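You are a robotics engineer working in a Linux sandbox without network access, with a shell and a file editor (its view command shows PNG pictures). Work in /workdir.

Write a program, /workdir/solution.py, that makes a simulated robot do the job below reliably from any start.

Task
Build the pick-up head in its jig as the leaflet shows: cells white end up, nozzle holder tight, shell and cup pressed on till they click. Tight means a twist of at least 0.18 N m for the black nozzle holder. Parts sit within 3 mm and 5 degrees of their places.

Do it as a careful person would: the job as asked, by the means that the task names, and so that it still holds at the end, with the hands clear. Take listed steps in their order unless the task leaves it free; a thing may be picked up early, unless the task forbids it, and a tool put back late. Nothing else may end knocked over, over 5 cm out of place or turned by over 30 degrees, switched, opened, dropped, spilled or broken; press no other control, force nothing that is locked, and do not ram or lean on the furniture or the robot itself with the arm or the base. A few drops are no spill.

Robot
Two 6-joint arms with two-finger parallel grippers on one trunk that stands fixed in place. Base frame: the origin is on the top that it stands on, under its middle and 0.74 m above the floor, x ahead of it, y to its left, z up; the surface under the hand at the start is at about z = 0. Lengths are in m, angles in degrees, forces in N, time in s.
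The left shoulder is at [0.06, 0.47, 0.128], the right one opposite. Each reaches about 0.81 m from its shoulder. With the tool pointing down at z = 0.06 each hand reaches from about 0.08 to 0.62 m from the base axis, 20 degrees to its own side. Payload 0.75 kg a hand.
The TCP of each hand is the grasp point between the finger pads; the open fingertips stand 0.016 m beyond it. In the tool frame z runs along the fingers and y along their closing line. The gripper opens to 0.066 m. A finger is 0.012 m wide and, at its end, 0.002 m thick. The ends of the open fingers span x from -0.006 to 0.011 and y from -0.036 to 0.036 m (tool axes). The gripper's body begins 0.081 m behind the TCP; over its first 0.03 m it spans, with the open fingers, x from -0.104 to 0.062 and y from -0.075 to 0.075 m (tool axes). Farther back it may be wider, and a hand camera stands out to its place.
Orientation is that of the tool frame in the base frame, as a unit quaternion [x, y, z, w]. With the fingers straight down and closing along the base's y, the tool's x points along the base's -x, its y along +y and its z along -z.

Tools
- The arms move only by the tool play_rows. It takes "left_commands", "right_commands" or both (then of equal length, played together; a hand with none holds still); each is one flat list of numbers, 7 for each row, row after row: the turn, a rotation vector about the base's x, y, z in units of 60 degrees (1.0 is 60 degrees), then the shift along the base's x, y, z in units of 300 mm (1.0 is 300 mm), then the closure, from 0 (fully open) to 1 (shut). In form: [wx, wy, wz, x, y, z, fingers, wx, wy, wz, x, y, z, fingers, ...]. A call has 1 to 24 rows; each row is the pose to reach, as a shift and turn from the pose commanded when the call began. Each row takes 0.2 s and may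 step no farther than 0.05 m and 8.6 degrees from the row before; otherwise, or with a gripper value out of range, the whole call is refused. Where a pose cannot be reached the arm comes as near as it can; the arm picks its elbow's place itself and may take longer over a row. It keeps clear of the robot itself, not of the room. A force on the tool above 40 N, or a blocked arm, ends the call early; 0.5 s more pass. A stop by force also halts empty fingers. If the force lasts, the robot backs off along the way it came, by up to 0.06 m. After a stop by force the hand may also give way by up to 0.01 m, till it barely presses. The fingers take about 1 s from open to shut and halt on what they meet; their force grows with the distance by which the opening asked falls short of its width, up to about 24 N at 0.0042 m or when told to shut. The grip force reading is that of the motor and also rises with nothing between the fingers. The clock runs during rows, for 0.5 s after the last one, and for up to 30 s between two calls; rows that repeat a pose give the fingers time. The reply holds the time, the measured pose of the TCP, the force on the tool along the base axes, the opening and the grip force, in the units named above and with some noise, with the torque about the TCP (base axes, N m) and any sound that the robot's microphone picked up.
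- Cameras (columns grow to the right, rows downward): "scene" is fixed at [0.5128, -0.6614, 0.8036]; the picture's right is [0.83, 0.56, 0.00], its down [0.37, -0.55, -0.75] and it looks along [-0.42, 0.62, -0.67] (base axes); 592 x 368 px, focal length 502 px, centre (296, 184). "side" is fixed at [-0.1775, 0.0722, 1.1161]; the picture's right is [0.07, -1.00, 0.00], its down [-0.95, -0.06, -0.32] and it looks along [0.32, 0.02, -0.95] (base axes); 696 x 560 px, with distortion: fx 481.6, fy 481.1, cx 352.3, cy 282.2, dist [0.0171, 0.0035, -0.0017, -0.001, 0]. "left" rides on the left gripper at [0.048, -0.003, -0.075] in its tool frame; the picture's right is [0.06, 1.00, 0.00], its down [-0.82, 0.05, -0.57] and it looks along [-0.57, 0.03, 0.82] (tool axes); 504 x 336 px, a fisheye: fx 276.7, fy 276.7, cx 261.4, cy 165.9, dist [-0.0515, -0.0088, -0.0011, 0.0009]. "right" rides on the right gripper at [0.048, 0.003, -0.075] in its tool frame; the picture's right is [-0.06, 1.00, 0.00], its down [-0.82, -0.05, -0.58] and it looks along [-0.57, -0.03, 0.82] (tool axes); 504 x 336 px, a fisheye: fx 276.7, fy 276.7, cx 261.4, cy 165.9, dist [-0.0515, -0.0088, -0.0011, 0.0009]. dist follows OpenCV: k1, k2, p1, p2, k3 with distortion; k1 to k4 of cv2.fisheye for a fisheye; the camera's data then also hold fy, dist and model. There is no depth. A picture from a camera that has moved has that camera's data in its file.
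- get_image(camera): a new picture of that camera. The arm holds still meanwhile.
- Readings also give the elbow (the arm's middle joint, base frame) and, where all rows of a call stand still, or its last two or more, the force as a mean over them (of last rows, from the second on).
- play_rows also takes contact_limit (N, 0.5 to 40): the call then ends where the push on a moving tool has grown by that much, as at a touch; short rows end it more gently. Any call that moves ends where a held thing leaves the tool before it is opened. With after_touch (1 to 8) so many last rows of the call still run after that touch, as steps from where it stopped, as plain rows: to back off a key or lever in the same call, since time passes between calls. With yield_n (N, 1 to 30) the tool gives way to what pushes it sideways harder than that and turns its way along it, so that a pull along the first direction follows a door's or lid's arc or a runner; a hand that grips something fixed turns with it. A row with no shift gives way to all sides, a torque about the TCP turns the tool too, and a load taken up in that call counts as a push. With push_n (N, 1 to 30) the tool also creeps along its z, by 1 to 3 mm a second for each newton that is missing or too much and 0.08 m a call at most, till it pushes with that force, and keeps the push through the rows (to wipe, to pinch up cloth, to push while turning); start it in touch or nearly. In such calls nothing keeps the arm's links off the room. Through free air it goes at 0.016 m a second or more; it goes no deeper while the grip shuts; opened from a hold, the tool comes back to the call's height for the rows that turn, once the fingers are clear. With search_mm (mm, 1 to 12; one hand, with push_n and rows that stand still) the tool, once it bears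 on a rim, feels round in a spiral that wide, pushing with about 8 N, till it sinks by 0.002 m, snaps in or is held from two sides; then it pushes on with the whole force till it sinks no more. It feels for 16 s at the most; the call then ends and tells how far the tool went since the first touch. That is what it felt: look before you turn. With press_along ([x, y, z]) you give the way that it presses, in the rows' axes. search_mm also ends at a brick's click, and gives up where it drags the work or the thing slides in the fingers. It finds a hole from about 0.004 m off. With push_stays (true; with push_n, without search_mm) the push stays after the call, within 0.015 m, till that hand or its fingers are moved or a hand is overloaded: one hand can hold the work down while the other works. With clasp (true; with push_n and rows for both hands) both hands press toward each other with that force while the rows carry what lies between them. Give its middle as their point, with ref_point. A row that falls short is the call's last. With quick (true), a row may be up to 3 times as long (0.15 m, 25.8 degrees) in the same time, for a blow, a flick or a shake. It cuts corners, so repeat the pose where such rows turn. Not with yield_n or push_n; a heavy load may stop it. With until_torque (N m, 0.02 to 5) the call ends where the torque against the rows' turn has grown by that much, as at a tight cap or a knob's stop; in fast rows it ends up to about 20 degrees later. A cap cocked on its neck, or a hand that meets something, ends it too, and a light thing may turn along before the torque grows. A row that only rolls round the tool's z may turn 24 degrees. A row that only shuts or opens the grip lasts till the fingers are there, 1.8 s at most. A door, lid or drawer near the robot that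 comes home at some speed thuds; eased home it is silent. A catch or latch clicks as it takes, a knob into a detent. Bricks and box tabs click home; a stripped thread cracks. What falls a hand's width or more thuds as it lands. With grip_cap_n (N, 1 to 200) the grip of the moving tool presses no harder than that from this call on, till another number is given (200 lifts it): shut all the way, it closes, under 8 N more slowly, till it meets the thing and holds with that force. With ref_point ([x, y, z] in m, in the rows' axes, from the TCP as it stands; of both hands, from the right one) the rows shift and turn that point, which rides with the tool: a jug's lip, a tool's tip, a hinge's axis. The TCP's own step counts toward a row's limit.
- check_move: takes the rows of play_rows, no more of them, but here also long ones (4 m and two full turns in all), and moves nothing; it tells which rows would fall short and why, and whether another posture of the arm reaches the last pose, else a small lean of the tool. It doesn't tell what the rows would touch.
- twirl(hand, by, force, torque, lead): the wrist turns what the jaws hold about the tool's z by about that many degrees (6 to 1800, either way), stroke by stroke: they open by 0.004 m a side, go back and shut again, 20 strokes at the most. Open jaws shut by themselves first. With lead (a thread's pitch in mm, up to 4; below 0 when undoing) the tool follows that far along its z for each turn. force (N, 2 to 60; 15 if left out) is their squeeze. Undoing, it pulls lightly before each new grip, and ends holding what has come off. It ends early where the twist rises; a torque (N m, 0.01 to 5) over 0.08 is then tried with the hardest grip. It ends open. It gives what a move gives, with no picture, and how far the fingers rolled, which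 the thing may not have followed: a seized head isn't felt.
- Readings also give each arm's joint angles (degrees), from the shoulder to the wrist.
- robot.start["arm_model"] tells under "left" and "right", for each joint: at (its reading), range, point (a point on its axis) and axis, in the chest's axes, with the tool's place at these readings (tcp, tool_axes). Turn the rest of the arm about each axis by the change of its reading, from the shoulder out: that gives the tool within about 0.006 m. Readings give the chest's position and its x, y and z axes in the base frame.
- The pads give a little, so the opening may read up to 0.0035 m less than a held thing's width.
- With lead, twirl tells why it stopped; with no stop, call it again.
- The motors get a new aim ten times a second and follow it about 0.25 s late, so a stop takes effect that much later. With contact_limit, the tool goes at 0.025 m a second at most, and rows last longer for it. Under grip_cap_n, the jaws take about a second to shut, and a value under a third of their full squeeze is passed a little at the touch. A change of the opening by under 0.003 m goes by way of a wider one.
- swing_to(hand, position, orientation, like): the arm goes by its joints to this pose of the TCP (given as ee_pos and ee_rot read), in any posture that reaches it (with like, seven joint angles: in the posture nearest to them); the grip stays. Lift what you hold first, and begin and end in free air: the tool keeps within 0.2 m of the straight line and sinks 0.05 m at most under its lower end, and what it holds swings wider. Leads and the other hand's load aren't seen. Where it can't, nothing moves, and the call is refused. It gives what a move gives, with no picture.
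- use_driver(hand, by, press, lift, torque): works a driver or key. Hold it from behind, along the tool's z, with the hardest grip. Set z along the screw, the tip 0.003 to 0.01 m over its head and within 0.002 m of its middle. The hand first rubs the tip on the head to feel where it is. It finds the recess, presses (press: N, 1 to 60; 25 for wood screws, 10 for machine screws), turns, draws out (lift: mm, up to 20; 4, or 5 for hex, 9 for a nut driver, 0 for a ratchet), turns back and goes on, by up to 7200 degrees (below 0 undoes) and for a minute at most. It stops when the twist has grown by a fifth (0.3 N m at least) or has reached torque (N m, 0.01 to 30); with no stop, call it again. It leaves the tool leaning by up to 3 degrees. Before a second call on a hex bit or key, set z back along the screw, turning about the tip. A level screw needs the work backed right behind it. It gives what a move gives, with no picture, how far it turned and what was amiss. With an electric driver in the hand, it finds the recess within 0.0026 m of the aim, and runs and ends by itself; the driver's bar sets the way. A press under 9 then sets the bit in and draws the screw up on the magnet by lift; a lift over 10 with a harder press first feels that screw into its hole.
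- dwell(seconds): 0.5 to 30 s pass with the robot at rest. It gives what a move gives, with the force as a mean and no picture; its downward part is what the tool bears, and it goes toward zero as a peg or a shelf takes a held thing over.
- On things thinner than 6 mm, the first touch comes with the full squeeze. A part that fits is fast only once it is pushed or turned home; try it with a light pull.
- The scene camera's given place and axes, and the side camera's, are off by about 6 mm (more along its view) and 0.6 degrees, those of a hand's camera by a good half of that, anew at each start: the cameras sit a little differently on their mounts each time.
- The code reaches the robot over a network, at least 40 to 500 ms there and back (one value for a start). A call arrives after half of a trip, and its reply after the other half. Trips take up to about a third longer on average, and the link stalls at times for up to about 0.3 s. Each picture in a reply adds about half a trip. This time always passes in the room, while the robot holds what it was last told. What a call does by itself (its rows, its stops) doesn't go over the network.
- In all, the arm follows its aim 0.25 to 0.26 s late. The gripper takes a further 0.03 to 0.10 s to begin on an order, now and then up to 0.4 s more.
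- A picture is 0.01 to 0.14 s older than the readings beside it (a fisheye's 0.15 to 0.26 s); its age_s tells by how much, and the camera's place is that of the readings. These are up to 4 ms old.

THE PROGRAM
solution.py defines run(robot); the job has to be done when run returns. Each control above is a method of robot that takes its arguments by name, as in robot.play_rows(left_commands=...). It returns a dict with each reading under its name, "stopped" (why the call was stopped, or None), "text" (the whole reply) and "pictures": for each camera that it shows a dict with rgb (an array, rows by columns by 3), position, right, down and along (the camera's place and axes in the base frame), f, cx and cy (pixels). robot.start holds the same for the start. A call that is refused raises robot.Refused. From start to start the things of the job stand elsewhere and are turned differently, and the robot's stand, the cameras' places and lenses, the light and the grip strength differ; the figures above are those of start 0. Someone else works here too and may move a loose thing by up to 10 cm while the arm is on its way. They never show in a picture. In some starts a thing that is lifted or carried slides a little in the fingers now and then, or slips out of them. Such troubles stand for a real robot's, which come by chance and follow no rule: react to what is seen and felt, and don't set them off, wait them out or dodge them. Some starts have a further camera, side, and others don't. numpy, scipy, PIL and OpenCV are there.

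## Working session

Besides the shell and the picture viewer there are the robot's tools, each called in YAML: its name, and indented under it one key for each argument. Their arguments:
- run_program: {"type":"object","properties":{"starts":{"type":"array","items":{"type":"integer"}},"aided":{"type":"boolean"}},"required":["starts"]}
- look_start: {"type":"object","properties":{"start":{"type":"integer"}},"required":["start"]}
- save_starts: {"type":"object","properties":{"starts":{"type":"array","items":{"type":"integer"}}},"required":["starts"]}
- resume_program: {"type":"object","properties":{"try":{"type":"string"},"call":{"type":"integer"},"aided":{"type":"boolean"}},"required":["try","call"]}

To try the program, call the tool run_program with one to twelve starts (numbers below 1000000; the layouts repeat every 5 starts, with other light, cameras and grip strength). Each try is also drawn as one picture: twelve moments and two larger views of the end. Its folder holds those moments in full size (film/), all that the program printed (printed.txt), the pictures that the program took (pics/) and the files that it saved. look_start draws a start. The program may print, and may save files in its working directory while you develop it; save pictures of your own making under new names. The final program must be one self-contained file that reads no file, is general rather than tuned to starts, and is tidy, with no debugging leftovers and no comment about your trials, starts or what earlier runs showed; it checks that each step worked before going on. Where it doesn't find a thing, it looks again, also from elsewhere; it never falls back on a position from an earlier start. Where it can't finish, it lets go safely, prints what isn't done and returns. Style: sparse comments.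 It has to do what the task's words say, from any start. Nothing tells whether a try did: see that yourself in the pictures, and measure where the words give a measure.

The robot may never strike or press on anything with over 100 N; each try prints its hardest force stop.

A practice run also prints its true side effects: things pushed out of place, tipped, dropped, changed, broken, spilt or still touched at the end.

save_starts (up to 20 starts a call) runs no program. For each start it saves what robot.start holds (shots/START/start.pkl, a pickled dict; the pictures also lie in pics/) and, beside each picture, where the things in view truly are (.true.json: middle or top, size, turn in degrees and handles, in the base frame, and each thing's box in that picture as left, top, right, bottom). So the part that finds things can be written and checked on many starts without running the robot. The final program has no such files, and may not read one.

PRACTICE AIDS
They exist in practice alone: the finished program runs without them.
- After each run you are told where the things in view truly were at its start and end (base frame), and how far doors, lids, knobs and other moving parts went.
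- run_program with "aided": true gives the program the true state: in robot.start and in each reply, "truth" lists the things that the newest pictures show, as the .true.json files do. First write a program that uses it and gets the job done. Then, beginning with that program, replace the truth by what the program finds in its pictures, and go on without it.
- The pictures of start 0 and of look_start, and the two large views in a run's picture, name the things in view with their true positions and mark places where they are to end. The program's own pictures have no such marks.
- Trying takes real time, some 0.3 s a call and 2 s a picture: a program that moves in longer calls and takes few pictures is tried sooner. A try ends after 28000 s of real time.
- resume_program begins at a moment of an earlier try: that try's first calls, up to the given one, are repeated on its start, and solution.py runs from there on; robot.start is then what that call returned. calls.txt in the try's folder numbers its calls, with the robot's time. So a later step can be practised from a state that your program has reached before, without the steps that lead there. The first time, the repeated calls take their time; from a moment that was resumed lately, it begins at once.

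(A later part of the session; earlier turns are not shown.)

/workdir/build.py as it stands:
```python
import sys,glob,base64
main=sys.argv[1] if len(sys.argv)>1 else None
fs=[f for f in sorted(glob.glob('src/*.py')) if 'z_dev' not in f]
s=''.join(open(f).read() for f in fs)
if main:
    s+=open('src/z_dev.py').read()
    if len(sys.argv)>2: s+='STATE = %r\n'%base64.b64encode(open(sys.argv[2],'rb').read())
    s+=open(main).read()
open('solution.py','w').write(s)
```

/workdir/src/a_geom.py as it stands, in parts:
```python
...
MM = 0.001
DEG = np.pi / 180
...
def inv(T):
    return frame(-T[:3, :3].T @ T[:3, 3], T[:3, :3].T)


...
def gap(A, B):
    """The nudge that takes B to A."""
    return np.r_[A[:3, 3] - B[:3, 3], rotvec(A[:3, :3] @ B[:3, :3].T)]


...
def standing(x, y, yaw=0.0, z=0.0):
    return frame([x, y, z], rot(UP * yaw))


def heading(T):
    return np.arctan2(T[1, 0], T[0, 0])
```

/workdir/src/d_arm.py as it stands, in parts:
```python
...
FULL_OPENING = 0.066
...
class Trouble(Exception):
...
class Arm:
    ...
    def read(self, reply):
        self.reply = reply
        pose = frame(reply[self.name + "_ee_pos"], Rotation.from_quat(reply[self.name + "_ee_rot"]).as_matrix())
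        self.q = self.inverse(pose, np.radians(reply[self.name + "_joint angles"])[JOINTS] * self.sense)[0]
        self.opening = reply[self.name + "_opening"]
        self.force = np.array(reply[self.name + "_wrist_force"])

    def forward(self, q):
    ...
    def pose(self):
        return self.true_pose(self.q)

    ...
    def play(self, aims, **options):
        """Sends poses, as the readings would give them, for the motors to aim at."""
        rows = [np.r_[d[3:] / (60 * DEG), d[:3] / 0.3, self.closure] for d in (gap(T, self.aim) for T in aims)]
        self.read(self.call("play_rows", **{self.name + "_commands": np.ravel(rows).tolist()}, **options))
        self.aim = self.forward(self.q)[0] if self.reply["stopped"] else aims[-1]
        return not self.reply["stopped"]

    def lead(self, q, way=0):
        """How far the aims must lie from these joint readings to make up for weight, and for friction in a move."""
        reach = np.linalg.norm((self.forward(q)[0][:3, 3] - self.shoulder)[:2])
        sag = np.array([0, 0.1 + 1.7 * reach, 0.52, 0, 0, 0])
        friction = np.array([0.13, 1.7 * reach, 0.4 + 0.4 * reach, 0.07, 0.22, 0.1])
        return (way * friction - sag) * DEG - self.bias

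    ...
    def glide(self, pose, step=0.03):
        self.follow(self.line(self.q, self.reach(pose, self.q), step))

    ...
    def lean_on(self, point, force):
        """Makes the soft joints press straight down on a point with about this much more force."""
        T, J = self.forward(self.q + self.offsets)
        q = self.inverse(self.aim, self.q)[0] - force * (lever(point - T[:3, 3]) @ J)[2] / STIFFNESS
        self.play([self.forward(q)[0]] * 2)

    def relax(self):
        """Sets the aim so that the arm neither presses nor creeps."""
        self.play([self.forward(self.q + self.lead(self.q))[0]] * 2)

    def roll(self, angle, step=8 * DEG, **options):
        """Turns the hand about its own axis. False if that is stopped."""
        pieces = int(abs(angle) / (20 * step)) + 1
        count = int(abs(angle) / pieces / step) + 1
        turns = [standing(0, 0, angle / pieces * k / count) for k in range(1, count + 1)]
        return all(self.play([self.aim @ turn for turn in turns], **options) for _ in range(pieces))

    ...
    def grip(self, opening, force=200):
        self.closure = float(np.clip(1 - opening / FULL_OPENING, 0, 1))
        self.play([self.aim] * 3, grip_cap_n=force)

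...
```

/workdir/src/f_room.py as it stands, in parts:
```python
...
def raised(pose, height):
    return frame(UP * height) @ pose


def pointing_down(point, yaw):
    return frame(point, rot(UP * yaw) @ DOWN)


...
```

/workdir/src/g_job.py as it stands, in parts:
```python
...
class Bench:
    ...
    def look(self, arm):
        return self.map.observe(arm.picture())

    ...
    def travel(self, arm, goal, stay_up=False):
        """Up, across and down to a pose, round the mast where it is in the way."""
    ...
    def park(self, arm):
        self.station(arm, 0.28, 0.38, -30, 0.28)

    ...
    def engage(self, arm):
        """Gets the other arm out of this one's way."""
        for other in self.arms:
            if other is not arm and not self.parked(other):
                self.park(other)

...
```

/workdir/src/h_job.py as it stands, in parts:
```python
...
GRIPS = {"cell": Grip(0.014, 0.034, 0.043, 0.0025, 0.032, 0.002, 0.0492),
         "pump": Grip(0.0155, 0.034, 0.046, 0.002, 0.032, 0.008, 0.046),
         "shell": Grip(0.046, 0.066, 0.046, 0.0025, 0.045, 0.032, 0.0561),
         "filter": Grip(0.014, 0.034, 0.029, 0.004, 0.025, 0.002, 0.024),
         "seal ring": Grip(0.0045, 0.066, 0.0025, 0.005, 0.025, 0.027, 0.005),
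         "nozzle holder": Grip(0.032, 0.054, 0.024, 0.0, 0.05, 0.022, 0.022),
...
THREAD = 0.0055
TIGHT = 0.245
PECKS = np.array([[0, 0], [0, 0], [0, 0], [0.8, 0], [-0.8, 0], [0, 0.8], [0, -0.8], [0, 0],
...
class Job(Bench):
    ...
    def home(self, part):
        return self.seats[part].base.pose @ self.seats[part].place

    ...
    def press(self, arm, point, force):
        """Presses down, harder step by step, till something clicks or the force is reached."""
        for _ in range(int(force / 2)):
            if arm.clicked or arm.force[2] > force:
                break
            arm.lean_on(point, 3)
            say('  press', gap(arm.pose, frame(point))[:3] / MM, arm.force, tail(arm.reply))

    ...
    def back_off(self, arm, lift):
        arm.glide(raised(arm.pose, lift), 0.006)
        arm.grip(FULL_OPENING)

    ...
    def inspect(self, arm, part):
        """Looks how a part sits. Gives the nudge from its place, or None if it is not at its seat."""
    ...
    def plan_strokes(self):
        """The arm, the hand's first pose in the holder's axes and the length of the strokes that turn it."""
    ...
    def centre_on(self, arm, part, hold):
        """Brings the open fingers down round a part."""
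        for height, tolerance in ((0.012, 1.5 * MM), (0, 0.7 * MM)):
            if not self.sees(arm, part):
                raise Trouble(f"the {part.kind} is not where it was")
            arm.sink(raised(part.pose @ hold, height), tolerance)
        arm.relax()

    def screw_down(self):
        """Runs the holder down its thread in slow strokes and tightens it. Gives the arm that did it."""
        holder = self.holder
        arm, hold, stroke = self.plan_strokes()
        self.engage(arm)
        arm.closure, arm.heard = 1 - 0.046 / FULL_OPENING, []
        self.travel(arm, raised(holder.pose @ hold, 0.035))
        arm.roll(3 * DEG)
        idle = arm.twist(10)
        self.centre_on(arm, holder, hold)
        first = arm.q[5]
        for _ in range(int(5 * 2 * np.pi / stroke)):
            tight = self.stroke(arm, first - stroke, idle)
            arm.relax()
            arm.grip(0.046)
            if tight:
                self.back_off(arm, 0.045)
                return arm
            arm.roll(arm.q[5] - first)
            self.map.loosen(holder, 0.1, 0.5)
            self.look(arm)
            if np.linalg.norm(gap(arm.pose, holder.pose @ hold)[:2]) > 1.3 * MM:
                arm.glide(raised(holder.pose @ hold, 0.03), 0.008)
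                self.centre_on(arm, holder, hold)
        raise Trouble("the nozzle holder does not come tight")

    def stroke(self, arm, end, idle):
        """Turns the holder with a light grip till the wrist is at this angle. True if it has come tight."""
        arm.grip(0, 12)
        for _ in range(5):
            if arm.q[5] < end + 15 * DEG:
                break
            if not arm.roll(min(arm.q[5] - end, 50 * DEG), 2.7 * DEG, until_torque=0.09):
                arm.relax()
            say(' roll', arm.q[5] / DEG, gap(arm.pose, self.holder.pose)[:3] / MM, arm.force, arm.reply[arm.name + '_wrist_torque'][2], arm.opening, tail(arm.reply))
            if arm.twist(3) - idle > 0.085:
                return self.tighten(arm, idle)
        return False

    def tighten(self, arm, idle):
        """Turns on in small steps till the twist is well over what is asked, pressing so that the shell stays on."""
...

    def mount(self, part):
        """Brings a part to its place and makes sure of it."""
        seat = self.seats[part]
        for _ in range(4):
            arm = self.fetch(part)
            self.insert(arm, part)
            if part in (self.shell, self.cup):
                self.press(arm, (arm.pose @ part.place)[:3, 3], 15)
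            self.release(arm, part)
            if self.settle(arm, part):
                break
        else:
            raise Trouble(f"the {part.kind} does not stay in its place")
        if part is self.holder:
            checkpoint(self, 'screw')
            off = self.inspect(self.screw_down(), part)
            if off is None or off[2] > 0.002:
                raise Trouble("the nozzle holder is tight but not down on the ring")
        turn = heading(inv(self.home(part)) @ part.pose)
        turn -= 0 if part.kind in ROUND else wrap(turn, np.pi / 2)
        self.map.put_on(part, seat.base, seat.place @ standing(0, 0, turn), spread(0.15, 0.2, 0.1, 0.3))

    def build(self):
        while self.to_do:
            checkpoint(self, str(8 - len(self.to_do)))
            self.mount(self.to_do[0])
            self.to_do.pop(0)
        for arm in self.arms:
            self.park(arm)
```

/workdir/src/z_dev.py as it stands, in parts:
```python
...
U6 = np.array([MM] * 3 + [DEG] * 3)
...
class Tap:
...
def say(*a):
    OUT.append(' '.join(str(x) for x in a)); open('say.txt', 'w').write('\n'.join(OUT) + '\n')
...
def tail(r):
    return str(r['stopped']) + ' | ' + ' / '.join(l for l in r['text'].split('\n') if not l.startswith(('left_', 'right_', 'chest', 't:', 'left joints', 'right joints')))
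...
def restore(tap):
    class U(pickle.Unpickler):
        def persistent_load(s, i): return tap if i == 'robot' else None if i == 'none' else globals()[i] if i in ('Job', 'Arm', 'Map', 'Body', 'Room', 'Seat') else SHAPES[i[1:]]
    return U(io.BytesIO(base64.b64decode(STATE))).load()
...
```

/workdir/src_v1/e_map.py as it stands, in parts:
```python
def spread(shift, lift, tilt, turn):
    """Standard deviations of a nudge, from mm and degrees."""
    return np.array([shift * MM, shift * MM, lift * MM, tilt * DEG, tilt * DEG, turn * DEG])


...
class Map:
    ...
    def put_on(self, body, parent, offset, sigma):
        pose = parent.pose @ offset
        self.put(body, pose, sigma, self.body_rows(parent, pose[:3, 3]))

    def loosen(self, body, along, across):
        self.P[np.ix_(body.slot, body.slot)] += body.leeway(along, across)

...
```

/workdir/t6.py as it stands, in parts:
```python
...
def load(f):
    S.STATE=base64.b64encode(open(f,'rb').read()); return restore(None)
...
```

```bash
cd /workdir && awk '/checkpoint screw/{f=1} f' runs/032_start0/say.txt | cut -c1-200 | head -90; grep -n "tighten\| roll" runs/030_start0/say.txt | cut -c1-200 | tail -40
```

```text
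== checkpoint screw call 94 t None
strokes -0.37018392182290605 left 180.0
 look14 c108 [ 0.74  1.33 -0.49  0.5  -0.2  -0.18] rack:0.91 jig:0.91 shel:0.77 nozz:0.90 seal:0.90 
  sink [ 1.55  1.25 19.25  0.8  -0.15 -2.75] [-0.1 -0.9  1.2]
  sink [ 2.01 -0.63 12.42  0.01 -0.21 -1.84] [-0.1 -0.4  3.3]
  sink [ 1.19  0.88  3.51  0.14 -0.06 -0.12] [ 0.5 -0.5  2.1]
  sink [ 1.01  0.57  2.13  0.04 -0.08  0.01] [-0.1 -0.9  2.7]
  sink [ 0.12  0.75 -1.11  0.27 -0.03  0.17] [ 0.6 -0.8  1.3]
 look15 c113 [-0.16 -0.01 -0.31  0.01 -0.   -0.01] jig:0.93 rack:0.91 shel:0.90 nozz:0.82 seal:0.94 
  sink [-0.03  0.83 10.75  0.3   0.02  0.15] [ 0.6 -0.8  1.3]
  sink [ 0.27 -0.72  4.68  0.2  -0.02  0.21] [ 1.6 -0.8  1.9]
  sink [-0.68  0.44  0.51  0.06  0.05  0.14] [ 1.4 -2.1  2.7]
  sink [-0.79  0.64  0.29  0.17  0.08  0.13] [ 0.1 -1.6  1.8]
  sink [-0.43 -0.86 -0.63 -0.28 -0.04 -0.18] [ 0.6 -2.4  1.7]
  sink [-0.22 -0.67 -0.83 -0.28 -0.04 -0.18] [ 0.6 -2.2  2.8]
  sink [-0.42  0.51 -2.58 -0.05  0.01 -0.05] [ 0.4 -2.   2.7]
 roll 51.403202237240045 [ 0.57  0.72 20.1 ] [ 0.4 -1.8 -0.2] 0.09 0.0315 None | 
 roll 1.2744700592407248 [ 1.37  1.52 20.26] [ 0.8  4.7 -0.1] 0.01 0.0315 None | 
 roll -48.413221080921296 [ 1.58  0.53 20.9 ] [0.  1.1 1. ] 0.05 0.0315 None | 
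 roll -79.13908951343382 [ 0.15  0.06 20.3 ] [0.9 0.8 0.3] 0.01 0.0315 None | 
 look16 c142 [ 0.05 -0.29 -0.08  0.13 -0.01  0.03] jig:0.91 rack:0.89 shel:0.79 nozz:0.84 seal:0.94 
 look17 c144 [ 0.2   0.07  0.09  0.02 -0.07  0.06] rack:0.97 jig:0.90 shel:0.84 nozz:0.90 seal:0.86 
  sink [-0.13 -1.73 17.96 -0.4  -0.01 -0.28] [ 0.5 -0.6 -3.4]
  sink [-0.05 -3.33 16.18 -1.06 -0.14  0.34] [ 1.4 -4.1  1.7]
  sink [ 0.09 -1.38 10.11 -0.91 -0.25  0.41] [ 0.3 -1.8  2. ]
  sink [-0.17 -0.24  5.18 -0.61 -0.08  0.21] [ 0.8 -1.7  3.1]
  sink [-0.26  0.63  1.2  -0.25 -0.14 -0.1 ] [ 0.7 -0.3  2.1]
 look18 c149 [-0.32  0.05 -0.02 -0.01 -0.    0.01] jig:0.94 rack:0.95 shel:0.83 nozz:0.78 seal:0.94 
  sink [-0.58  0.74 13.23 -0.29 -0.12 -0.06] [ 0.7 -0.3  2.1]
  sink [-0.18 -0.22  5.43 -0.17 -0.12 -0.1 ] [ 0.7 -1.6  3.2]
  sink [-0.44 -0.74  2.33 -0.17 -0.13 -0.07] [ 0.1 -2.   2.5]
  sink [-0.23 -0.58 -0.51  0.17 -0.06  0.06] [0.2 1.3 0.8]
 roll 51.788553045467765 [ 0.14 -0.08 21.98] [ 0.3 -0.1  0.1] 0.08 0.0315 None | 
 roll 1.4997195057321842 [ 0.5   0.25 22.21] [-0.6  2.  -0.2] 0.1 0.0315 None | 
 roll -48.46229616973732 [ 0.31 -0.26 22.34] [-0.9  5.9  0.6] 0.01 0.0315 None | 
 roll -78.75075132432983 [ 0.09 -0.83 22.73] [ 0.9 -0.9  0.4] 0.03 0.0315 None | 
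 look19 c175 [-0.15  0.05 -0.04 -0.03 -0.   -0.07] jig:0.91 rack:0.93 shel:0.82 nozz:0.80 seal:0.94 
 look20 c177 [ 0.38  0.02  0.2   0.01 -0.06  0.09] rack:0.97 jig:0.91 shel:0.86 nozz:0.92 seal:0.93 
  sink [ 0.35 -0.98 18.15  0.12 -0.13 -0.18] [-0.8  0.  -3.4]
  sink [ 1.19 -4.67 16.38 -1.21 -0.42  0.35] [ 0.5 -5.7  1.4]
  sink [ 0.32 -1.35  9.6  -0.79 -0.24  0.31] [ 0.9 -4.3  1. ]
  sink [-0.23 -0.98  6.35 -1.04 -0.2  -0.12] [ 0.8 -1.6  2.6]
  sink [-0.23  0.07  2.45 -0.37 -0.06 -0.1 ] [ 0.4 -0.5  2.2]
  sink [-0.32  0.24 -0.5  -0.03  0.01 -0.08] [-0.3  1.   1.7]
 look21 c183 [-0.17  0.25 -0.19  0.04 -0.02 -0.03] jig:0.93 rack:0.94 shel:0.92 nozz:0.76 seal:0.92 
  sink [-0.5   0.54 11.31 -0.01  0.   -0.12] [-0.3  1.   1.7]
  sink [-0.52  0.49  5.01 -0.01 -0.02 -0.17] [ 0.3 -1.6  2.5]
  sink [ 0.79  0.43  1.06 -0.15  0.05  0.22] [ 0.  -1.9  2.1]
  sink [ 0.67  1.4  -1.03  0.42  0.17  0.24] [-0.9  4.2 -1. ]
  sink [ 0.58  0.61 -0.89  0.19  0.12  0.23] [ 0.8 -0.9  1.1]
  sink [-0.03  0.52 -1.09  0.19  0.13  0.23] [0.1 1.4 1.2]
 roll 51.71613008513569 [ 1.19  0.69 21.99] [ 0.2 -1.8  0.4] 0.12 0.0315 None | 
 roll 1.6373660413129356 [ 1.58  1.09 22.06] [0.  2.3 0.1] 0.08 0.0315 None | 
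 roll -47.97290451060881 [ 1.7   0.5  22.39] [-1.1  2.1  0.2] 0.06 0.0315 None | 
 roll -78.95069114353687 [ 0.96  0.24 21.96] [ 1.3 -0.4 -0.3] 0.06 0.0315 None | 
 look22 c211 [-0.18 -0.37 -0.01  0.04 -0.05 -0.  ] jig:0.93 rack:0.96 shel:0.77 nozz:0.74 seal:0.96 
 look23 c213 [ 0.33 -0.03  0.18  0.03 -0.03  0.  ] rack:0.94 jig:0.91 shel:0.82 nozz:0.72 seal:0.88 
  sink [ 1.1  -1.9  19.04 -0.37 -0.15 -0.06] [-0.4 -0.3 -3.9]
  sink [ 1.51 -2.63 14.34 -1.04 -0.32  0.01] [ 1.8 -5.6  0.5]
  sink [ 1.23 -1.37 11.93 -0.94 -0.18  0.39] [ 0.4 -3.1  2.4]
  sink [ 0.66  0.07  5.35 -0.49 -0.1   0.45] [ 0.2 -1.3  3.2]
  sink [-0.53 -0.06  2.15 -0.28  0.05  0.37] [-0.2 -1.1  2.9]
  sink [-0.43 -0.36  0.51 -0.14 -0.03  0.38] [-0.1 -1.7  2.8]
 look24 c219 [-0.17 -0.08 -0.17 -0.01  0.   -0.06] jig:0.92 rack:0.95 shel:0.91 nozz:0.72 seal:0.92 
  sink [-0.59 -0.42 12.42 -0.18 -0.03  0.34] [-0.1 -1.7  2.8]
  sink [-0.16 -0.29  3.54 -0.29 -0.1  -0.15] [-0.8 -1.3  1.4]
  sink [ 0.05 -0.61  0.28  0.07 -0.14 -0.02] [-0.2  1.5  0.5]
 roll 51.7237308387306 [-0.43 -0.45 22.97] [-1.5  3.6 -0.4] 0.0 0.0315 None | 
 roll 2.077132500141598 [-0.03 -0.35 23.15] [-0.3  2.5  0.5] 0.06 0.0315 None | 
 roll -48.0212834341486 [-0.13 -1.13 23.27] [-0.1  0.6  0.8] 0.04 0.0315 None | 
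 roll -79.44713285447453 [-0.56 -0.22 23.43] [-0.3  2.2 -3.2] 0.02 0.0315 None | 
 look25 c244 [-0.17  0.08  0.05  0.04 -0.07 -0.01] jig:0.94 rack:0.92 shel:0.91 nozz:0.75 seal:0.93 
 roll 50.86247894989295 [-0.42 -0.54 25.38] [-0.7  2.8 -0.4] 0.06 0.0315 None | 
 roll 0.6221583741411791 [-0.23 -0.43 25.67] [-0.2 -0.2 -1.4] 0.02 0.0315 None | 
 roll -49.24834097896456 [-0.34 -0.32 25.86] [-1.2  1.   1.9] -0.01 0.0315 None | 
 roll -78.72851847565774 [-0.46 -0.02 25.73] [-0.4  3.5 -0.4] 0.04 0.0315 None | 
 look26 c266 [-0.25  0.07  0.02  0.03  0.01  0.08] jig:0.94 rack:0.94 shel:0.85 nozz:0.78 seal:0.88 
 roll 51.26735114562684 [-0.23 -0.11 27.01] [-0.3  2.7  0.3] 0.03 0.0315 None | 
 roll 1.2526500293798704 [-0.05 -0.11 27.18] [-0.4  3.6 -0.4] 0.05 0.0315 None | 
 roll -48.87917155815321 [-0.36 -0.29 27.27] [-0.2  0.4 -0.3] 0.03 0.0315 None | 
 roll -78.21692954253253 [-0.35 -0.1  27.18] [-1.   1.8  1.1] 0.1 0.0315 None | 
 look27 c288 [ 0.21 -0.14  0.15  0.01 -0.13 -0.03] jig:0.90 rack:0.92 shel:0.79 nozz:0.84 seal:0.89 
 roll 96.91516585876305 [ 0.34 -1.09 28.92] [-0.1 -2.6 -2.6] 0.01 0.0315 None | 
 roll 92.86281952715274 [ 0.25 -1.1  30.26] [-0.1  0.9 -3.1] 0.0 0.0315 None | 
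 roll 91.6975454666755 [ 0.45 -1.29 31.18] [ 0.2 -0.6 -2.7] 0.0 0.0315 None | 
 roll 89.20981235838345 [ 0.67 -2.1  33.05] [ 1.5 -0.3 -2.3] 0.06 0.0315 None | 
 roll 87.59392522805683 [ 0.28 -2.9  33.9 ] [ 0.1 -1.1 -0.8] 0.05 0.0318 None | 
 look28 c318 [-0.09 -0.11 -0.14  0.1  -0.01 -0.05] jig:0.92 rack:0.96 shel:0.81 nozz:0.70 seal:0.95 
 look29 c320 [-0.28 -0.02  0.18 -0.2   0.04 -0.06] rack:0.97 jig:0.91 shel:0.86 nozz:0.73 seal:1.00 cup:0.88 
  sink [ 1.15 -3.32 25.25 -1.29 -0.78  0.13] [ 0.5 -0.8 -3.4]
88:  tighten -78.0336197204644 0.069 [ 1.04  0.44 20.06] [-0.4  2.7  3.1] 
90:  tighten -79.75968683019077 0.050 [ 1.35  0.52 19.87] [0.3 1.3 4.7] 
91:  tighten -80.93745065305407 0.109 [ 1.54  0.54 19.64] [0.4 0.  8.7] 
92:  tighten -82.52712299874788 0.086 [ 1.77  0.41 19.67] [-0.4  2.   4.3] 
94:  tighten -83.79292915938163 0.149 [ 1.87  0.42 19.67] [-0.9  3.   4.1] 
95:  tighten -84.70257726198192 0.170 [ 1.73  0.46 19.63] [-0.3  0.8  6.7] 
96:  tighten -86.48966475010597 0.137 [ 1.88  0.41 19.69] [0.1 2.2 5. ] 
98:  tighten -87.61882356563169 0.192 [ 1.84  0.34 19.63] [0.6 3.7 3.1] 
99:  tighten -89.42771041194135 0.213 [ 1.89  0.52 19.61] [ 0.9 -3.3  7.6] 
100:  tighten -90.5336772246368 0.262 [ 1.78  0.43 19.59] [0.3 0.4 4.3] 
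102:  tighten -91.64895770994427 0.272 [ 1.78  0.43 19.59] [-0.2  1.8  4.5] 
103:  tighten -93.20941375950959 0.305 [ 1.75  0.44 19.55] [-0.5  0.8  4.8] 
104:  tighten -95.30637030651995 0.228 [ 1.65  0.43 19.55] [-0.1  0.2  2.8] heard: popheard: snap
106:  tighten -96.11233130947157 0.264 [ 1.75  0.54 19.55] [ 0.7 -2.3  5.2] heard: popheard: snap
107:  tighten -97.64908138210698 0.335 [ 1.66  0.43 19.57] [-0.1  0.   4.3] heard: popheard: snap
108:  tighten -99.61301850713019 0.252 [ 1.58  0.5  19.49] [ 0.8 -0.2  5.9] heard: popheard: snap
110:  tighten -100.74134625455392 0.290 [ 1.56  0.33 19.47] [-0.6  3.1  3.7] heard: popheard: snap
111:  tighten -102.4095091765567 0.275 [ 1.67  0.42 19.47] [ 0.7 -0.2  2.8] heard: popheard: snap
112:  tighten -104.29419313887509 0.218 [ 1.56  0.32 19.27] [ 1.  -3.9  5.3] heard: popheard: snap
114:  tighten -105.50747858151153 0.234 [ 1.55  0.23 19.24] [-0.3  3.1  3.3] heard: popheard: snap
115:  tighten -107.32229660848373 0.178 [ 1.68  0.32 19.18] [ 0.7 -3.3  7. ] heard: popheard: snap
116:  tighten -109.00735348080985 0.205 [ 1.68  0.33 19.18] [0.  2.1 4.9] heard: popheard: snap
118:  tighten -109.96752913104392 0.207 [ 1.46  0.43 19.16] [1.  0.6 4. ] heard: popheard: snap
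119:  tighten -112.13105656347643 0.109 [ 1.55  0.36 19.04] [ 0.8 -1.5  7. ] heard: popheard: snap
120:  tighten -113.0336471961331 0.177 [ 1.66  0.34 19.06] [ 0.3 -0.2  5.9] heard: popheard: snap
122:  tighten -114.74587587053709 0.218 [ 1.36  0.42 19.07] [ 0.  -0.6  2.8] heard: popheard: snap
123:  tighten -115.74533954119178 0.302 [ 1.26  0.43 18.97] [0.  0.4 6.1] heard: popheard: snap
124:  tighten -117.49991624029754 0.294 [ 0.96  0.62 18.98] [ 0.6 -0.4  4.9] heard: popheard: snap
126:  tighten -118.2494150683978 0.329 [ 0.85  0.63 18.96] [0.7 0.8 2.5] heard: popheard: snap
127:  tighten -119.50044374685977 0.366 [ 0.84  0.63 18.96] [-0.4 -0.7  4.6] heard: popheard: snap
128:  tighten -121.24034623991088 0.377 [ 1.08  0.72 18.89] [-0.1  0.4  6.7] heard: popheard: snap
130:  tighten -122.68495145265652 0.404 [ 1.07  0.71 18.88] [ 0.  -1.1  5.4] heard: popheard: snap
131:  tighten -123.73136625323873 0.421 [ 1.17  0.71 18.88] [0.7 0.  4. ] heard: popheard: snap
132:  tighten -125.43728066449934 0.436 [ 1.36  0.63 18.86] [-0.3  0.7  1.8] heard: popheard: snap
134:  tighten -126.83956899985466 0.436 [ 1.68  0.31 18.78] [-0.9  0.6  4.5] heard: popheard: snap
135:  tighten -129.03981554968428 0.347 [ 2.11  0.39 18.7 ] [-0.3 -2.   5.3] heard: popheard: snap
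136:  tighten -130.39891842126647 0.381 [ 2.21  0.22 18.7 ] [-0.1 -1.6  4.9] heard: popheard: snap
138:  tighten -131.8645675901005 0.371 [ 2.41  0.11 18.69] [-0.5  0.   4. ] heard: popheard: snap
139:  tighten -133.05355538347484 0.379 [ 2.4   0.23 18.68] [ 0.  -2.7  5.8] heard: popheard: snap
140:  tighten -134.57332233535183 0.360 [ 2.51  0.12 18.69] [ 1.  -2.7  5.1] heard: popheard: snap
```

```bash
cd /workdir && cat > t11.py <<'E'
import pickle,sys,numpy as np
from scipy.spatial.transform import Rotation
np.set_printoptions(suppress=True,precision=2,linewidth=200)
start,LOG=pickle.load(open(f'runs/{sys.argv[1]}/log.pkl','rb'))
a,b=int(sys.argv[2]),int(sys.argv[3]); h=sys.argv[4] if len(sys.argv)>4 else 'left'
for i,(n,k,o) in enumerate(LOG[a:b],a):
    if n!='play_rows': print(i,n); continue
    r=np.array(k[h+'_commands']).reshape(-1,7)
    print(i,len(r),'d',r[-1,3:6]*300,r[-1,:3]*60,'c%.2f'%r[-1,6],{x:y for x,y in k.items() if 'comm' not in x},'pos',np.array(o[h+'_ee_pos'])*1000,'q6',o[h+'_joint angles'][-1],'F',o[h+'_wrist_force'],o[h+'_wrist_torque'][2],o['stopped'],[l for l in o['text'].split('\n') if l.startswith('heard')])
E
python3 t11.py 032_start0 281 318 | cut -c1-230
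```

```text
281 1 d [0. 0. 0.] [0. 0. 0.] c1.00 {} pos [149.   93.1 105. ] q6 -78.5 F [0.1, 2.4, -0.3] 0.06 None []
282 1 d [0. 0. 0.] [0. 0. 0.] c1.00 {} pos [149.   93.1 105. ] q6 -78.5 F [-0.4, 2.0, 0.1] 0.07 None []
283 2 d [0.3  0.01 0.6 ] [-0.02 -0.14  0.77] c1.00 {} pos [149.   93.1 105. ] q6 -78.5 F [-0.5, 0.9, -0.2] 0.03 None []
284 3 d [0. 0. 0.] [0. 0. 0.] c0.30 {'grip_cap_n': 200} pos [149.1  92.9 105.1] q6 -78.5 F [-0.1, -1.2, -1.1] 0.03 None []
285 12 d [0. 0. 0.] [-5.54 -3.46 89.38] c0.30 {} pos [149.3  92.7 105.3] q6 10.8 F [0.2, 1.5, -1.2] -0.01 None []
286 12 d [0. 0. 0.] [-5.54 -3.46 89.38] c0.30 {} pos [149.   92.4 105.5] q6 100.1 F [-0.1, 2.6, -0.7] -0.03 None []
287 get_image
288 3 d [0. 0. 0.] [0. 0. 0.] c1.00 {'grip_cap_n': 12} pos [149.1  92.1 105.7] q6 100.6 F [-0.1, 1.2, 0.6] 0.0 None []
289 19 d [0. 0. 0.] [  3.09   1.93 -49.87] c1.00 {'until_torque': 0.09} pos [149.2  92.3 105.7] q6 97.0 F [0.7, -1.8, -0.3] -0.03 stopped in row 3 (left hand): the torque grew by the amount asked; the commanded pose is now the mea
290 2 d [ 0.99 -3.28  8.15] [-1.43 -0.27 -0.06] c1.00 {} pos [149.4  92.1 105.8] q6 96.9 F [-0.1, -2.6, -2.6] 0.01 None []
291 1 d [0. 0. 0.] [0. 0. 0.] c1.00 {} pos [149.4  92.  106. ] q6 97.0 F [0.5, -1.4, -4.5] 0.03 None []
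292 1 d [0. 0. 0.] [0. 0. 0.] c1.00 {} pos [149.4  92.2 106. ] q6 97.0 F [-0.8, -1.4, -3.8] 0.04 None []
293 1 d [0. 0. 0.] [0. 0. 0.] c1.00 {} pos [149.5  92.2 106.2] q6 97.0 F [0.0, -1.2, -4.6] 0.03 None []
294 19 d [0. 0. 0.] [  3.11   1.8  -49.87] c1.00 {'until_torque': 0.09} pos [149.4  92.2 107. ] q6 92.9 F [-0.4, -0.8, 1.2] -0.03 stopped in row 3 (left hand): the torque grew by the amount asked; the commanded pose is now the mea
295 2 d [ 0.99 -3.25  8.16] [-1.43 -0.27 -0.06] c1.00 {} pos [149.3  92.1 107.1] q6 92.9 F [-0.1, 0.9, -3.1] 0.0 None []
296 1 d [0. 0. 0.] [0. 0. 0.] c1.00 {} pos [149.4  92.  107.4] q6 92.9 F [-0.2, 1.2, -3.1] 0.0 None []
297 1 d [0. 0. 0.] [0. 0. 0.] c1.00 {} pos [149.8  91.9 107.4] q6 92.9 F [-0.5, 1.7, -2.6] -0.01 None []
298 1 d [0. 0. 0.] [0. 0. 0.] c1.00 {} pos [149.8  91.9 107.7] q6 92.9 F [0.1, 1.4, -3.4] 0.02 None []
299 19 d [0. 0. 0.] [  3.02   1.68 -49.88] c1.00 {'until_torque': 0.09} pos [149.8  91.8 107.9] q6 91.6 F [0.4, -0.9, 0.8] 0.0 stopped in row 3 (left hand): the torque grew by the amount asked; the commanded pose is now the measur
300 2 d [ 0.99 -3.23  8.18] [-1.43 -0.27 -0.06] c1.00 {} pos [149.5  91.9 108. ] q6 91.6 F [0.2, -0.6, -2.7] 0.0 None []
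301 1 d [0. 0. 0.] [0. 0. 0.] c1.00 {} pos [149.6  91.7 108.3] q6 91.6 F [-0.4, 0.4, -3.6] 0.0 None []
302 1 d [0. 0. 0.] [0. 0. 0.] c1.00 {} pos [149.7  91.4 108.7] q6 91.6 F [-0.2, 1.2, -3.2] 0.01 None []
303 1 d [0. 0. 0.] [0. 0. 0.] c1.00 {} pos [149.7  91.3 108.9] q6 91.6 F [-0.3, 1.8, -3.1] -0.01 None []
304 19 d [0. 0. 0.] [  3.06   1.55 -49.88] c1.00 {'until_torque': 0.09} pos [149.7  91.3 109.1] q6 89.1 F [0.8, -1.7, 1.0] 0.0 stopped in row 3 (left hand): the torque grew by the amount asked; the commanded pose is now the measur
305 2 d [ 0.99 -3.2   8.2 ] [-1.44 -0.27 -0.06] c1.00 {} pos [149.7  91.1 109.8] q6 89.2 F [1.5, -0.3, -2.3] 0.06 None []
306 1 d [0. 0. 0.] [0. 0. 0.] c1.00 {} pos [149.7  91.1 110. ] q6 89.3 F [0.2, -0.2, -2.5] 0.09 None []
307 1 d [0. 0. 0.] [0. 0. 0.] c1.00 {} pos [149.7  91.  110.1] q6 89.3 F [-0.5, -0.3, -0.9] 0.11 None []
308 1 d [0. 0. 0.] [0. 0. 0.] c1.00 {} pos [149.8  91.  110.3] q6 89.3 F [-0.2, -0.5, -1.7] 0.09 None []
309 19 d [0. 0. 0.] [  2.92   1.48 -49.89] c1.00 {'until_torque': 0.09} pos [149.1  90.8 110.5] q6 87.4 F [-0.6, -0.6, -0.7] 0.0 stopped in row 3 (left hand): the torque grew by the amount asked; the commanded pose is now the meas
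310 2 d [ 0.98 -3.17  8.22] [-1.44 -0.27 -0.06] c1.00 {} pos [149.3  90.3 110.6] q6 87.6 F [0.1, -1.1, -0.8] 0.05 None []
311 1 d [0. 0. 0.] [0. 0. 0.] c1.00 {} pos [149.4  90.2 110.8] q6 87.6 F [-0.1, -0.9, -1.6] 0.01 None []
312 1 d [0. 0. 0.] [0. 0. 0.] c1.00 {} pos [149.4  90.2 110.9] q6 87.6 F [0.5, -0.4, -2.1] 0.05 None []
313 1 d [0. 0. 0.] [0. 0. 0.] c1.00 {} pos [149.4  90.2 111.1] q6 87.6 F [1.3, -1.0, -1.7] 0.05 None []
314 2 d [ 0.3  -0.59  0.63] [-0.24 -0.02  0.22] c1.00 {} pos [149.2  90.1 111.2] q6 87.6 F [-0.4, 2.8, -2.3] -0.01 None []
315 3 d [0. 0. 0.] [0. 0. 0.] c0.30 {'grip_cap_n': 200} pos [150.4  88.  112.6] q6 87.9 F [0.7, 1.1, -1.9] 0.02 None []
316 2 d [0. 0. 0.] [-0.74 -0.29 12.88] c0.30 {} pos [151.2  88.3 112.7] q6 100.7 F [0.2, -0.6, -1.9] -0.03 None []
317 get_image
```

```bash
cd /workdir && python3 - <<'E'
import re
p='src/d_arm.py'; s=open(p).read()
s=s.replace('''        self.aim = self.forward(self.q)[0] if self.reply["stopped"] else aims[-1]
''','''        self.aim = self.forward(self.q + self.lead(self.q))[0] if self.reply["stopped"] else aims[-1]
''')
s=s.replace('''        """Sets the aim so that the arm neither presses nor creeps."""
        self.play([self.forward(self.q + self.lead(self.q))[0]] * 2)
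''','''        """Sets the aim so that the arm hardly presses, and does not creep upward."""
        self.play([raised(self.forward(self.q + self.lead(self.q))[0], -MM)] * 2)
''')
open(p,'w').write(s)
p='src/h_job.py'; s=open(p).read()
a=s.index('    def screw_down(self):'); b=s.index('    def mount(self, part):')
s=s[:a]+'''    def screw_down(self):
        """Runs the holder down its thread in slow strokes and tightens it. Gives the arm that did it."""
        holder = self.holder
        arm, hold, stroke = self.plan_strokes()
        self.engage(arm)
        arm.closure, arm.heard = 1 - 0.046 / FULL_OPENING, []
        self.travel(arm, raised(holder.pose @ hold, 0.035))
        arm.roll(3 * DEG)
        idle = arm.twist(10)
        self.centre_on(arm, holder, hold)
        first = arm.q[5]
        for _ in range(int(5 * 2 * np.pi / stroke) + 4):
            tight = self.stroke(arm, first - stroke, idle)
            arm.grip(0.046)
            if tight:
                self.back_off(arm, 0.045)
                return arm
            arm.roll(arm.q[5] - first)
            self.map.loosen(holder, 0.1, 0.5)
            self.look(arm)
            miss = gap(arm.pose, holder.pose @ hold)
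            if np.hypot(*miss[:2]) > 1.3 * MM or abs(miss[2]) > 3 * MM:
                arm.glide(raised(holder.pose @ hold, 0.03), 0.008)
                self.centre_on(arm, holder, hold)
        raise Trouble("the nozzle holder does not come tight")

    def stroke(self, arm, end, idle):
        """Turns the holder with a light grip till the wrist is at this angle. True if it has come tight."""
        arm.grip(0, 12)
        if abs(arm.opening - GRIPS[self.holder.kind].width) > 0.002:
            return False
        for turn in np.diff(np.linspace(end, arm.q[5], int((arm.q[5] - end) / (50 * DEG)) + 2)):
            free = arm.roll(turn, 2.7 * DEG, until_torque=0.09)
            say(' roll', arm.q[5] / DEG, gap(arm.pose, self.holder.pose)[:3] / MM, arm.force, arm.reply[arm.name + '_wrist_torque'][2], arm.opening, tail(arm.reply))
            if not free or arm.twist(3) - idle > 0.085:
                return self.tighten(arm, idle)
        return False

    def tighten(self, arm, idle):
        """Turns on in small steps till the twist is well over what is asked, pressing so that the shell stays on."""
        arm.grip(0)
        arm.lean_on(arm.pose[:3, 3], 9)
        for step in range(20):
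            arm.roll(1.3 * DEG)
            twist = arm.twist(4) - idle
            if twist > TIGHT:
                twist = (twist + arm.twist(4) - idle) / 2
            say('  tighten', arm.q[5] / DEG, '%.3f' % twist, gap(arm.pose, self.holder.pose)[:3] / MM, arm.force, arm.heard)
            if twist > TIGHT or twist < 0.05 and step > 3:
                break
        if arm.heard[-1:] == ["pop"]:
            self.press(arm, arm.pose[:3, 3], 20)
        arm.relax()
        return twist > TIGHT

'''+s[b:]
s=s.replace("TIGHT = 0.245","TIGHT = 0.235")
open(p,'w').write(s)
E
cat > x_screw.py <<'E'
def run(robot):
    tap = Tap(robot)
    try:
        job = restore(tap); part = job.holder
        off = job.inspect(job.screw_down(), part)
        seat = job.seats[part]
        job.map.put_on(part, seat.base, seat.place @ standing(0, 0, heading(inv(job.home(part)) @ part.pose)), spread(0.15, 0.2, 0.1, 0.3))
        job.to_do.pop(0)
        job.build()
        arm = job.arms[0]
        job.travel(arm, pointing_down([0.2, 0.25, 0.25], -30 * DEG))
        def rep(n):
            arm.play([arm.aim] * 10); say(n, gap(arm.forward(arm.q)[0], P0) / U6, arm.force, gap(arm.aim, P0) / U6)
        P0 = arm.forward(arm.q)[0]
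        rep('a'); rep('a'); A0 = arm.aim
        say(arm.roll(-20 * DEG, until_torque=0.02), arm.roll(20 * DEG, until_torque=0.02), tail(arm.reply))
        rep('b'); rep('b'); rep('b')
        job.park(arm); job.travel(arm, pointing_down([0.2, 0.25, 0.25], -30 * DEG))
        rep('c'); rep('c')
        say(arm.play([raised(arm.aim, -0.01 * k) for k in (1, 2, 3)], contact_limit=0.5), tail(arm.reply))
        rep('d'); rep('d'); rep('d')
        job.park(arm); job.travel(arm, pointing_down([0.2, 0.25, 0.25], -30 * DEG))
        rep('e'); rep('e')
    except Trouble as e:
        print('TROUBLE', e); say('TROUBLE', e)
    finally: pickle.dump((robot.start, LOG), open('log.pkl', 'wb'))
E
python3 build.py x_screw.py runs/032_start0/state_screw.pkl
```

```text
(no output)
```

resume_program:
  try: "032_start0"
  call: 490
  aided: true

```text
start 0: the program ran to its end; ended at 1169 s after 307 calls; force stops 0; side effects: none; picture: runs/033_start0/film.png
truly, at the start (base frame, m): purple cell middle [0.015, 0.256, 0.029], turned 103.0 degrees; purple cell middle [0.026, 0.212, 0.029], turned 103.0 degrees; small air pump middle [0.036, 0.168, 0.03], turned 103.0 degrees; yellow filter middle [0.046, 0.124, 0.016], turned 103.0 degrees; green seal ring middle [0.171, -0.023, 0.015], turned 82.0 degrees; white shell middle [0.164, 0.212, 0.035], turned -95.0 degrees; black nozzle holder middle [0.117, -0.131, 0.026], turned 128.0 degrees; red suction cup middle [0.211, -0.146, 0.009], turned 115.0 degrees; leaflet middle [0.439, -0.53, 0.133], turned -90.0 degrees; white sample box right lid wing middle [0.201, -0.499, 0.002], turned to 0.0 degrees (shut 90.0, open 0.0); white sample box right back ear middle [0.212, -0.6, 0.002], turned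 to 0.0 degrees (shut 90.0, open 0.0); white sample box right side middle [0.212, -0.702, 0.002], turned to -0.0 degrees (shut 90.0, open 0.0); white sample box lid middle [0.1, -0.502, 0.002], turned to -0.0 degrees (shut 90.0, open 0.0); white sample box lid flap middle [0.1, -0.41, 0.002], turned to 0.0 degrees (shut 90.0, open 0.0); white sample box back wall middle [0.1, -0.599, 0.002], turned to -0.0 degrees (shut 90.0, open 0.0); grey end plate middle [0.14, 0.09, 0.018], turned -90.0 degrees
truly, at the end (base frame, m): green seal ring middle [0.14, 0.09, 0.079], turned 85.0 degrees; white shell middle [0.14, 0.09, 0.055], turned -91.0 degrees; black nozzle holder middle [0.14, 0.09, 0.107], turned 127.0 degrees; red suction cup middle [0.14, 0.09, 0.135], turned 114.0 degrees; leaflet middle [0.439, -0.53, 0.133], turned -90.0 degrees; grey end plate middle [0.14, 0.09, 0.018], turned -90.0 degrees; parts block middle [0.03, 0.191, 0.007], turned -77.0 degrees; white sample box right lid wing middle [0.201, -0.499, 0.002], turned to 0.0 degrees (shut 90.0, open 0.0); white sample box lid flap middle [0.1, -0.41, 0.002], turned to 0.0 degrees (shut 90.0, open 0.0); white sample box lid middle [0.1, -0.502, 0.002], turned to -0.0 degrees (shut 90.0, open 0.0); white sample box right back ear middle [0.212, -0.6, 0.002], turned to 0.0 degrees (shut 90.0, open 0.0); seal rest middle [0.164, -0.025, 0.008], turned -98.0 degrees; white sample box back wall middle [0.1, -0.599, 0.002], turned to -0.0 degrees (shut 90.0, open 0.0); leaflet middle [0.425, -0.046, 0.133], turned -83.0 degrees; white sample box right side middle [0.212, -0.702, 0.002], turned to -0.0 degrees (shut 90.0, open 0.0)
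truly, parts that move: white sample box right lid wing turns from 90 (shut) to 0 (open) degrees: 0 at the start, 0 to 0 on the way, 0 at the end; white sample box right back ear turns from 90 (shut) to 0 (open) degrees: 0 at the start, 0 to 0 on the way, 0 at the end; white sample box right side turns from 90 (shut) to 0 (open) degrees: -0 at the start, -0 to -0 on the way, -0 at the end; white sample box lid turns from 90 (shut) to 0 (open) degrees: -0 at the start, -0 to -0 on the way, -0 at the end; white sample box lid flap turns from 90 (shut) to 0 (open) degrees: 0 at the start, 0 to 0 on the way, 0 at the end; white sample box back wall turns from 90 (shut) to 0 (open) degrees: -0 at the start, -0 to -0 on the way, -0 at the end
```

```bash
cd /workdir; grep -v "  sink\| look" runs/033_start0/say.txt | cut -c1-190 | sed 's/None |//g; s/  */ /g; s/\(\.[0-9][0-9]\)[0-9]\{4,\}/\1/g' | awk '/ roll/{l=$0;n++;next}{if(n){print l, "("n")"; n=0}; print}'
```

```text
strokes -0.37 left 180.0
 roll -78.16 [ 0.24 -0.19 21.35] [0.6 0.6 0. ] 0.12 0.0318  (24)
 tighten -79.69 0.138 [ 0.76 -0.21 21.26] [-1. 3.5 5.3] []
 tighten -81.24 0.147 [ 1.05 0.19 21.34] [0.4 3.9 4. ] []
 tighten -82.08 0.134 [ 1.35 0.19 21.22] [0.3 2.7 4.7] []
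 tighten -83.24 0.178 [ 1.65 0.19 21. ] [0.4 3.7 5.1] []
 tighten -84.57 0.187 [ 2.27 0.38 20.62] [ 1.2 -1.7 7.8] []
 tighten -86.03 0.179 [ 2.38 0.37 20.62] [-0.2 1. 5.1] []
 tighten -86.61 0.232 [ 2.36 0.39 20.6 ] [-0.5 3.4 3.1] []
 tighten -88.63 0.227 [ 2.5 0.36 20.64] [0.8 0.8 4.8] []
 tighten -89.65 0.253 [ 2.46 0.29 20.49] [0. 2.6 5.7] []
 merits [0.67 0.69 0.66 0.22]
 result [ 0.14 0.28 1.03 -0.52 -0.05 -0. ] [([0.14, 0.09, 0.107], 0)]
== checkpoint 7 call 240 t None
pick cup left 1.67 lean 19.99 yaw 279.18
 held 0.0147 24.4 [ 9.69 0. 16.18] [-19.67 -0. ]
insert cup 0.58
 step [-0.72 0.18 3.19] [ 0.4 -1.4 1.3] 
 step [2.21 0.2 2.55] [0. 0.2 2.3] 
 step [ 2.22 -0. 2.35] [ 0.4 -0.7 3.1] 
 step [ 1.7 -0.53 2.46] [ 1.5 -2.2 6.9] 
 press [ 0.73 -4.76 17.37] [ 0.6 -0.5 7.5] 
 press [ 0.52 -4.36 17.16] [ 1.1 -2.1 11.1] 
 press [ 0.32 -4.16 17.16] [ 0.5 -2.8 12.9] 
 press [-0.18 -2.69 16.15] [ 1. 0.1 14.3] 
 press [-1.59 -1.24 10.85] [ 0.9 -3.8 13.7] heard: snap
 merits [0.5 0.64 0.6 ]
 result [-0.27 0.12 2.14 0.04 -0.15 -0. ] [([0.14, 0.09, 0.135], 6)]
a [ 0.1 -0.4 0.3 -0.14 -0.08 -0. ] [-1. 1.9 -0.8] [ 0.22 -5.9 4.02 -1.15 -1.02 0.09]
a [ 0.4 -1.1 0.9 -0.17 -0.19 -0.01] [ 0.2 2.6 -0.6] [ 0.22 -5.9 4.02 -1.15 -1.02 0.09]
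True True 
b [-1. -4.1 0.5 -0.48 -0.48 0.33] [-0.2 -0.2 0.5] [ 0.22 -5.9 4.02 -1.15 -1.02 0.09]
b [-1. -4.2 0.6 -0.48 -0.48 0.33] [-0.2 1.3 0.3] [ 0.22 -5.9 4.02 -1.15 -1.02 0.09]
b [-0.9 -4.2 0.5 -0.56 -0.34 0.35] [-0.4 0.5 0.3] [ 0.22 -5.9 4.02 -1.15 -1.02 0.09]
c [-2.4 -4.9 0.5 -0.23 -0.42 0.19] [-0.6 1.7 -1. ] [ 0.25 -5.88 4.53 -1.09 -1. 0.12]
c [-2.2 -5.2 0.7 -0.3 -0.28 0.2 ] [-0.4 2.1 -1. ] [ 0.25 -5.88 4.53 -1.09 -1. 0.12]
False stopped in row 1 (left hand): the force on the tool changed by as much as was asked; the commanded pose now lies on the row's line, as far along as the tool got | stopped in row 1 (lef
d [-2.3 -5.4 -0.9 -0.34 -0.39 0.2 ] [-1.2 1.6 -4. ] [-1.1 -6.08 2.63 -1.29 -1.03 0.18]
d [-2.2 -5.6 -0.5 -0.34 -0.39 0.2 ] [-0.9 2.7 -1.7] [-1.1 -6.08 2.63 -1.29 -1.03 0.18]
d [-2.2 -6.1 -0. -0.37 -0.5 0.19] [-1.3 2. -1.6] [-1.1 -6.08 2.63 -1.29 -1.03 0.18]
e [ 2.6 -1.4 1.1 0.2 -0.19 0.2 ] [-1.2 3.4 -1.7] [ 0.8 -4.64 4.17 -1.03 -0.91 0.13]
e [ 2.7 -1.5 1.3 0.06 -0.27 0.2 ] [-1.9 2.4 -1.7] [ 0.8 -4.64 4.17 -1.03 -0.91 0.13]
```

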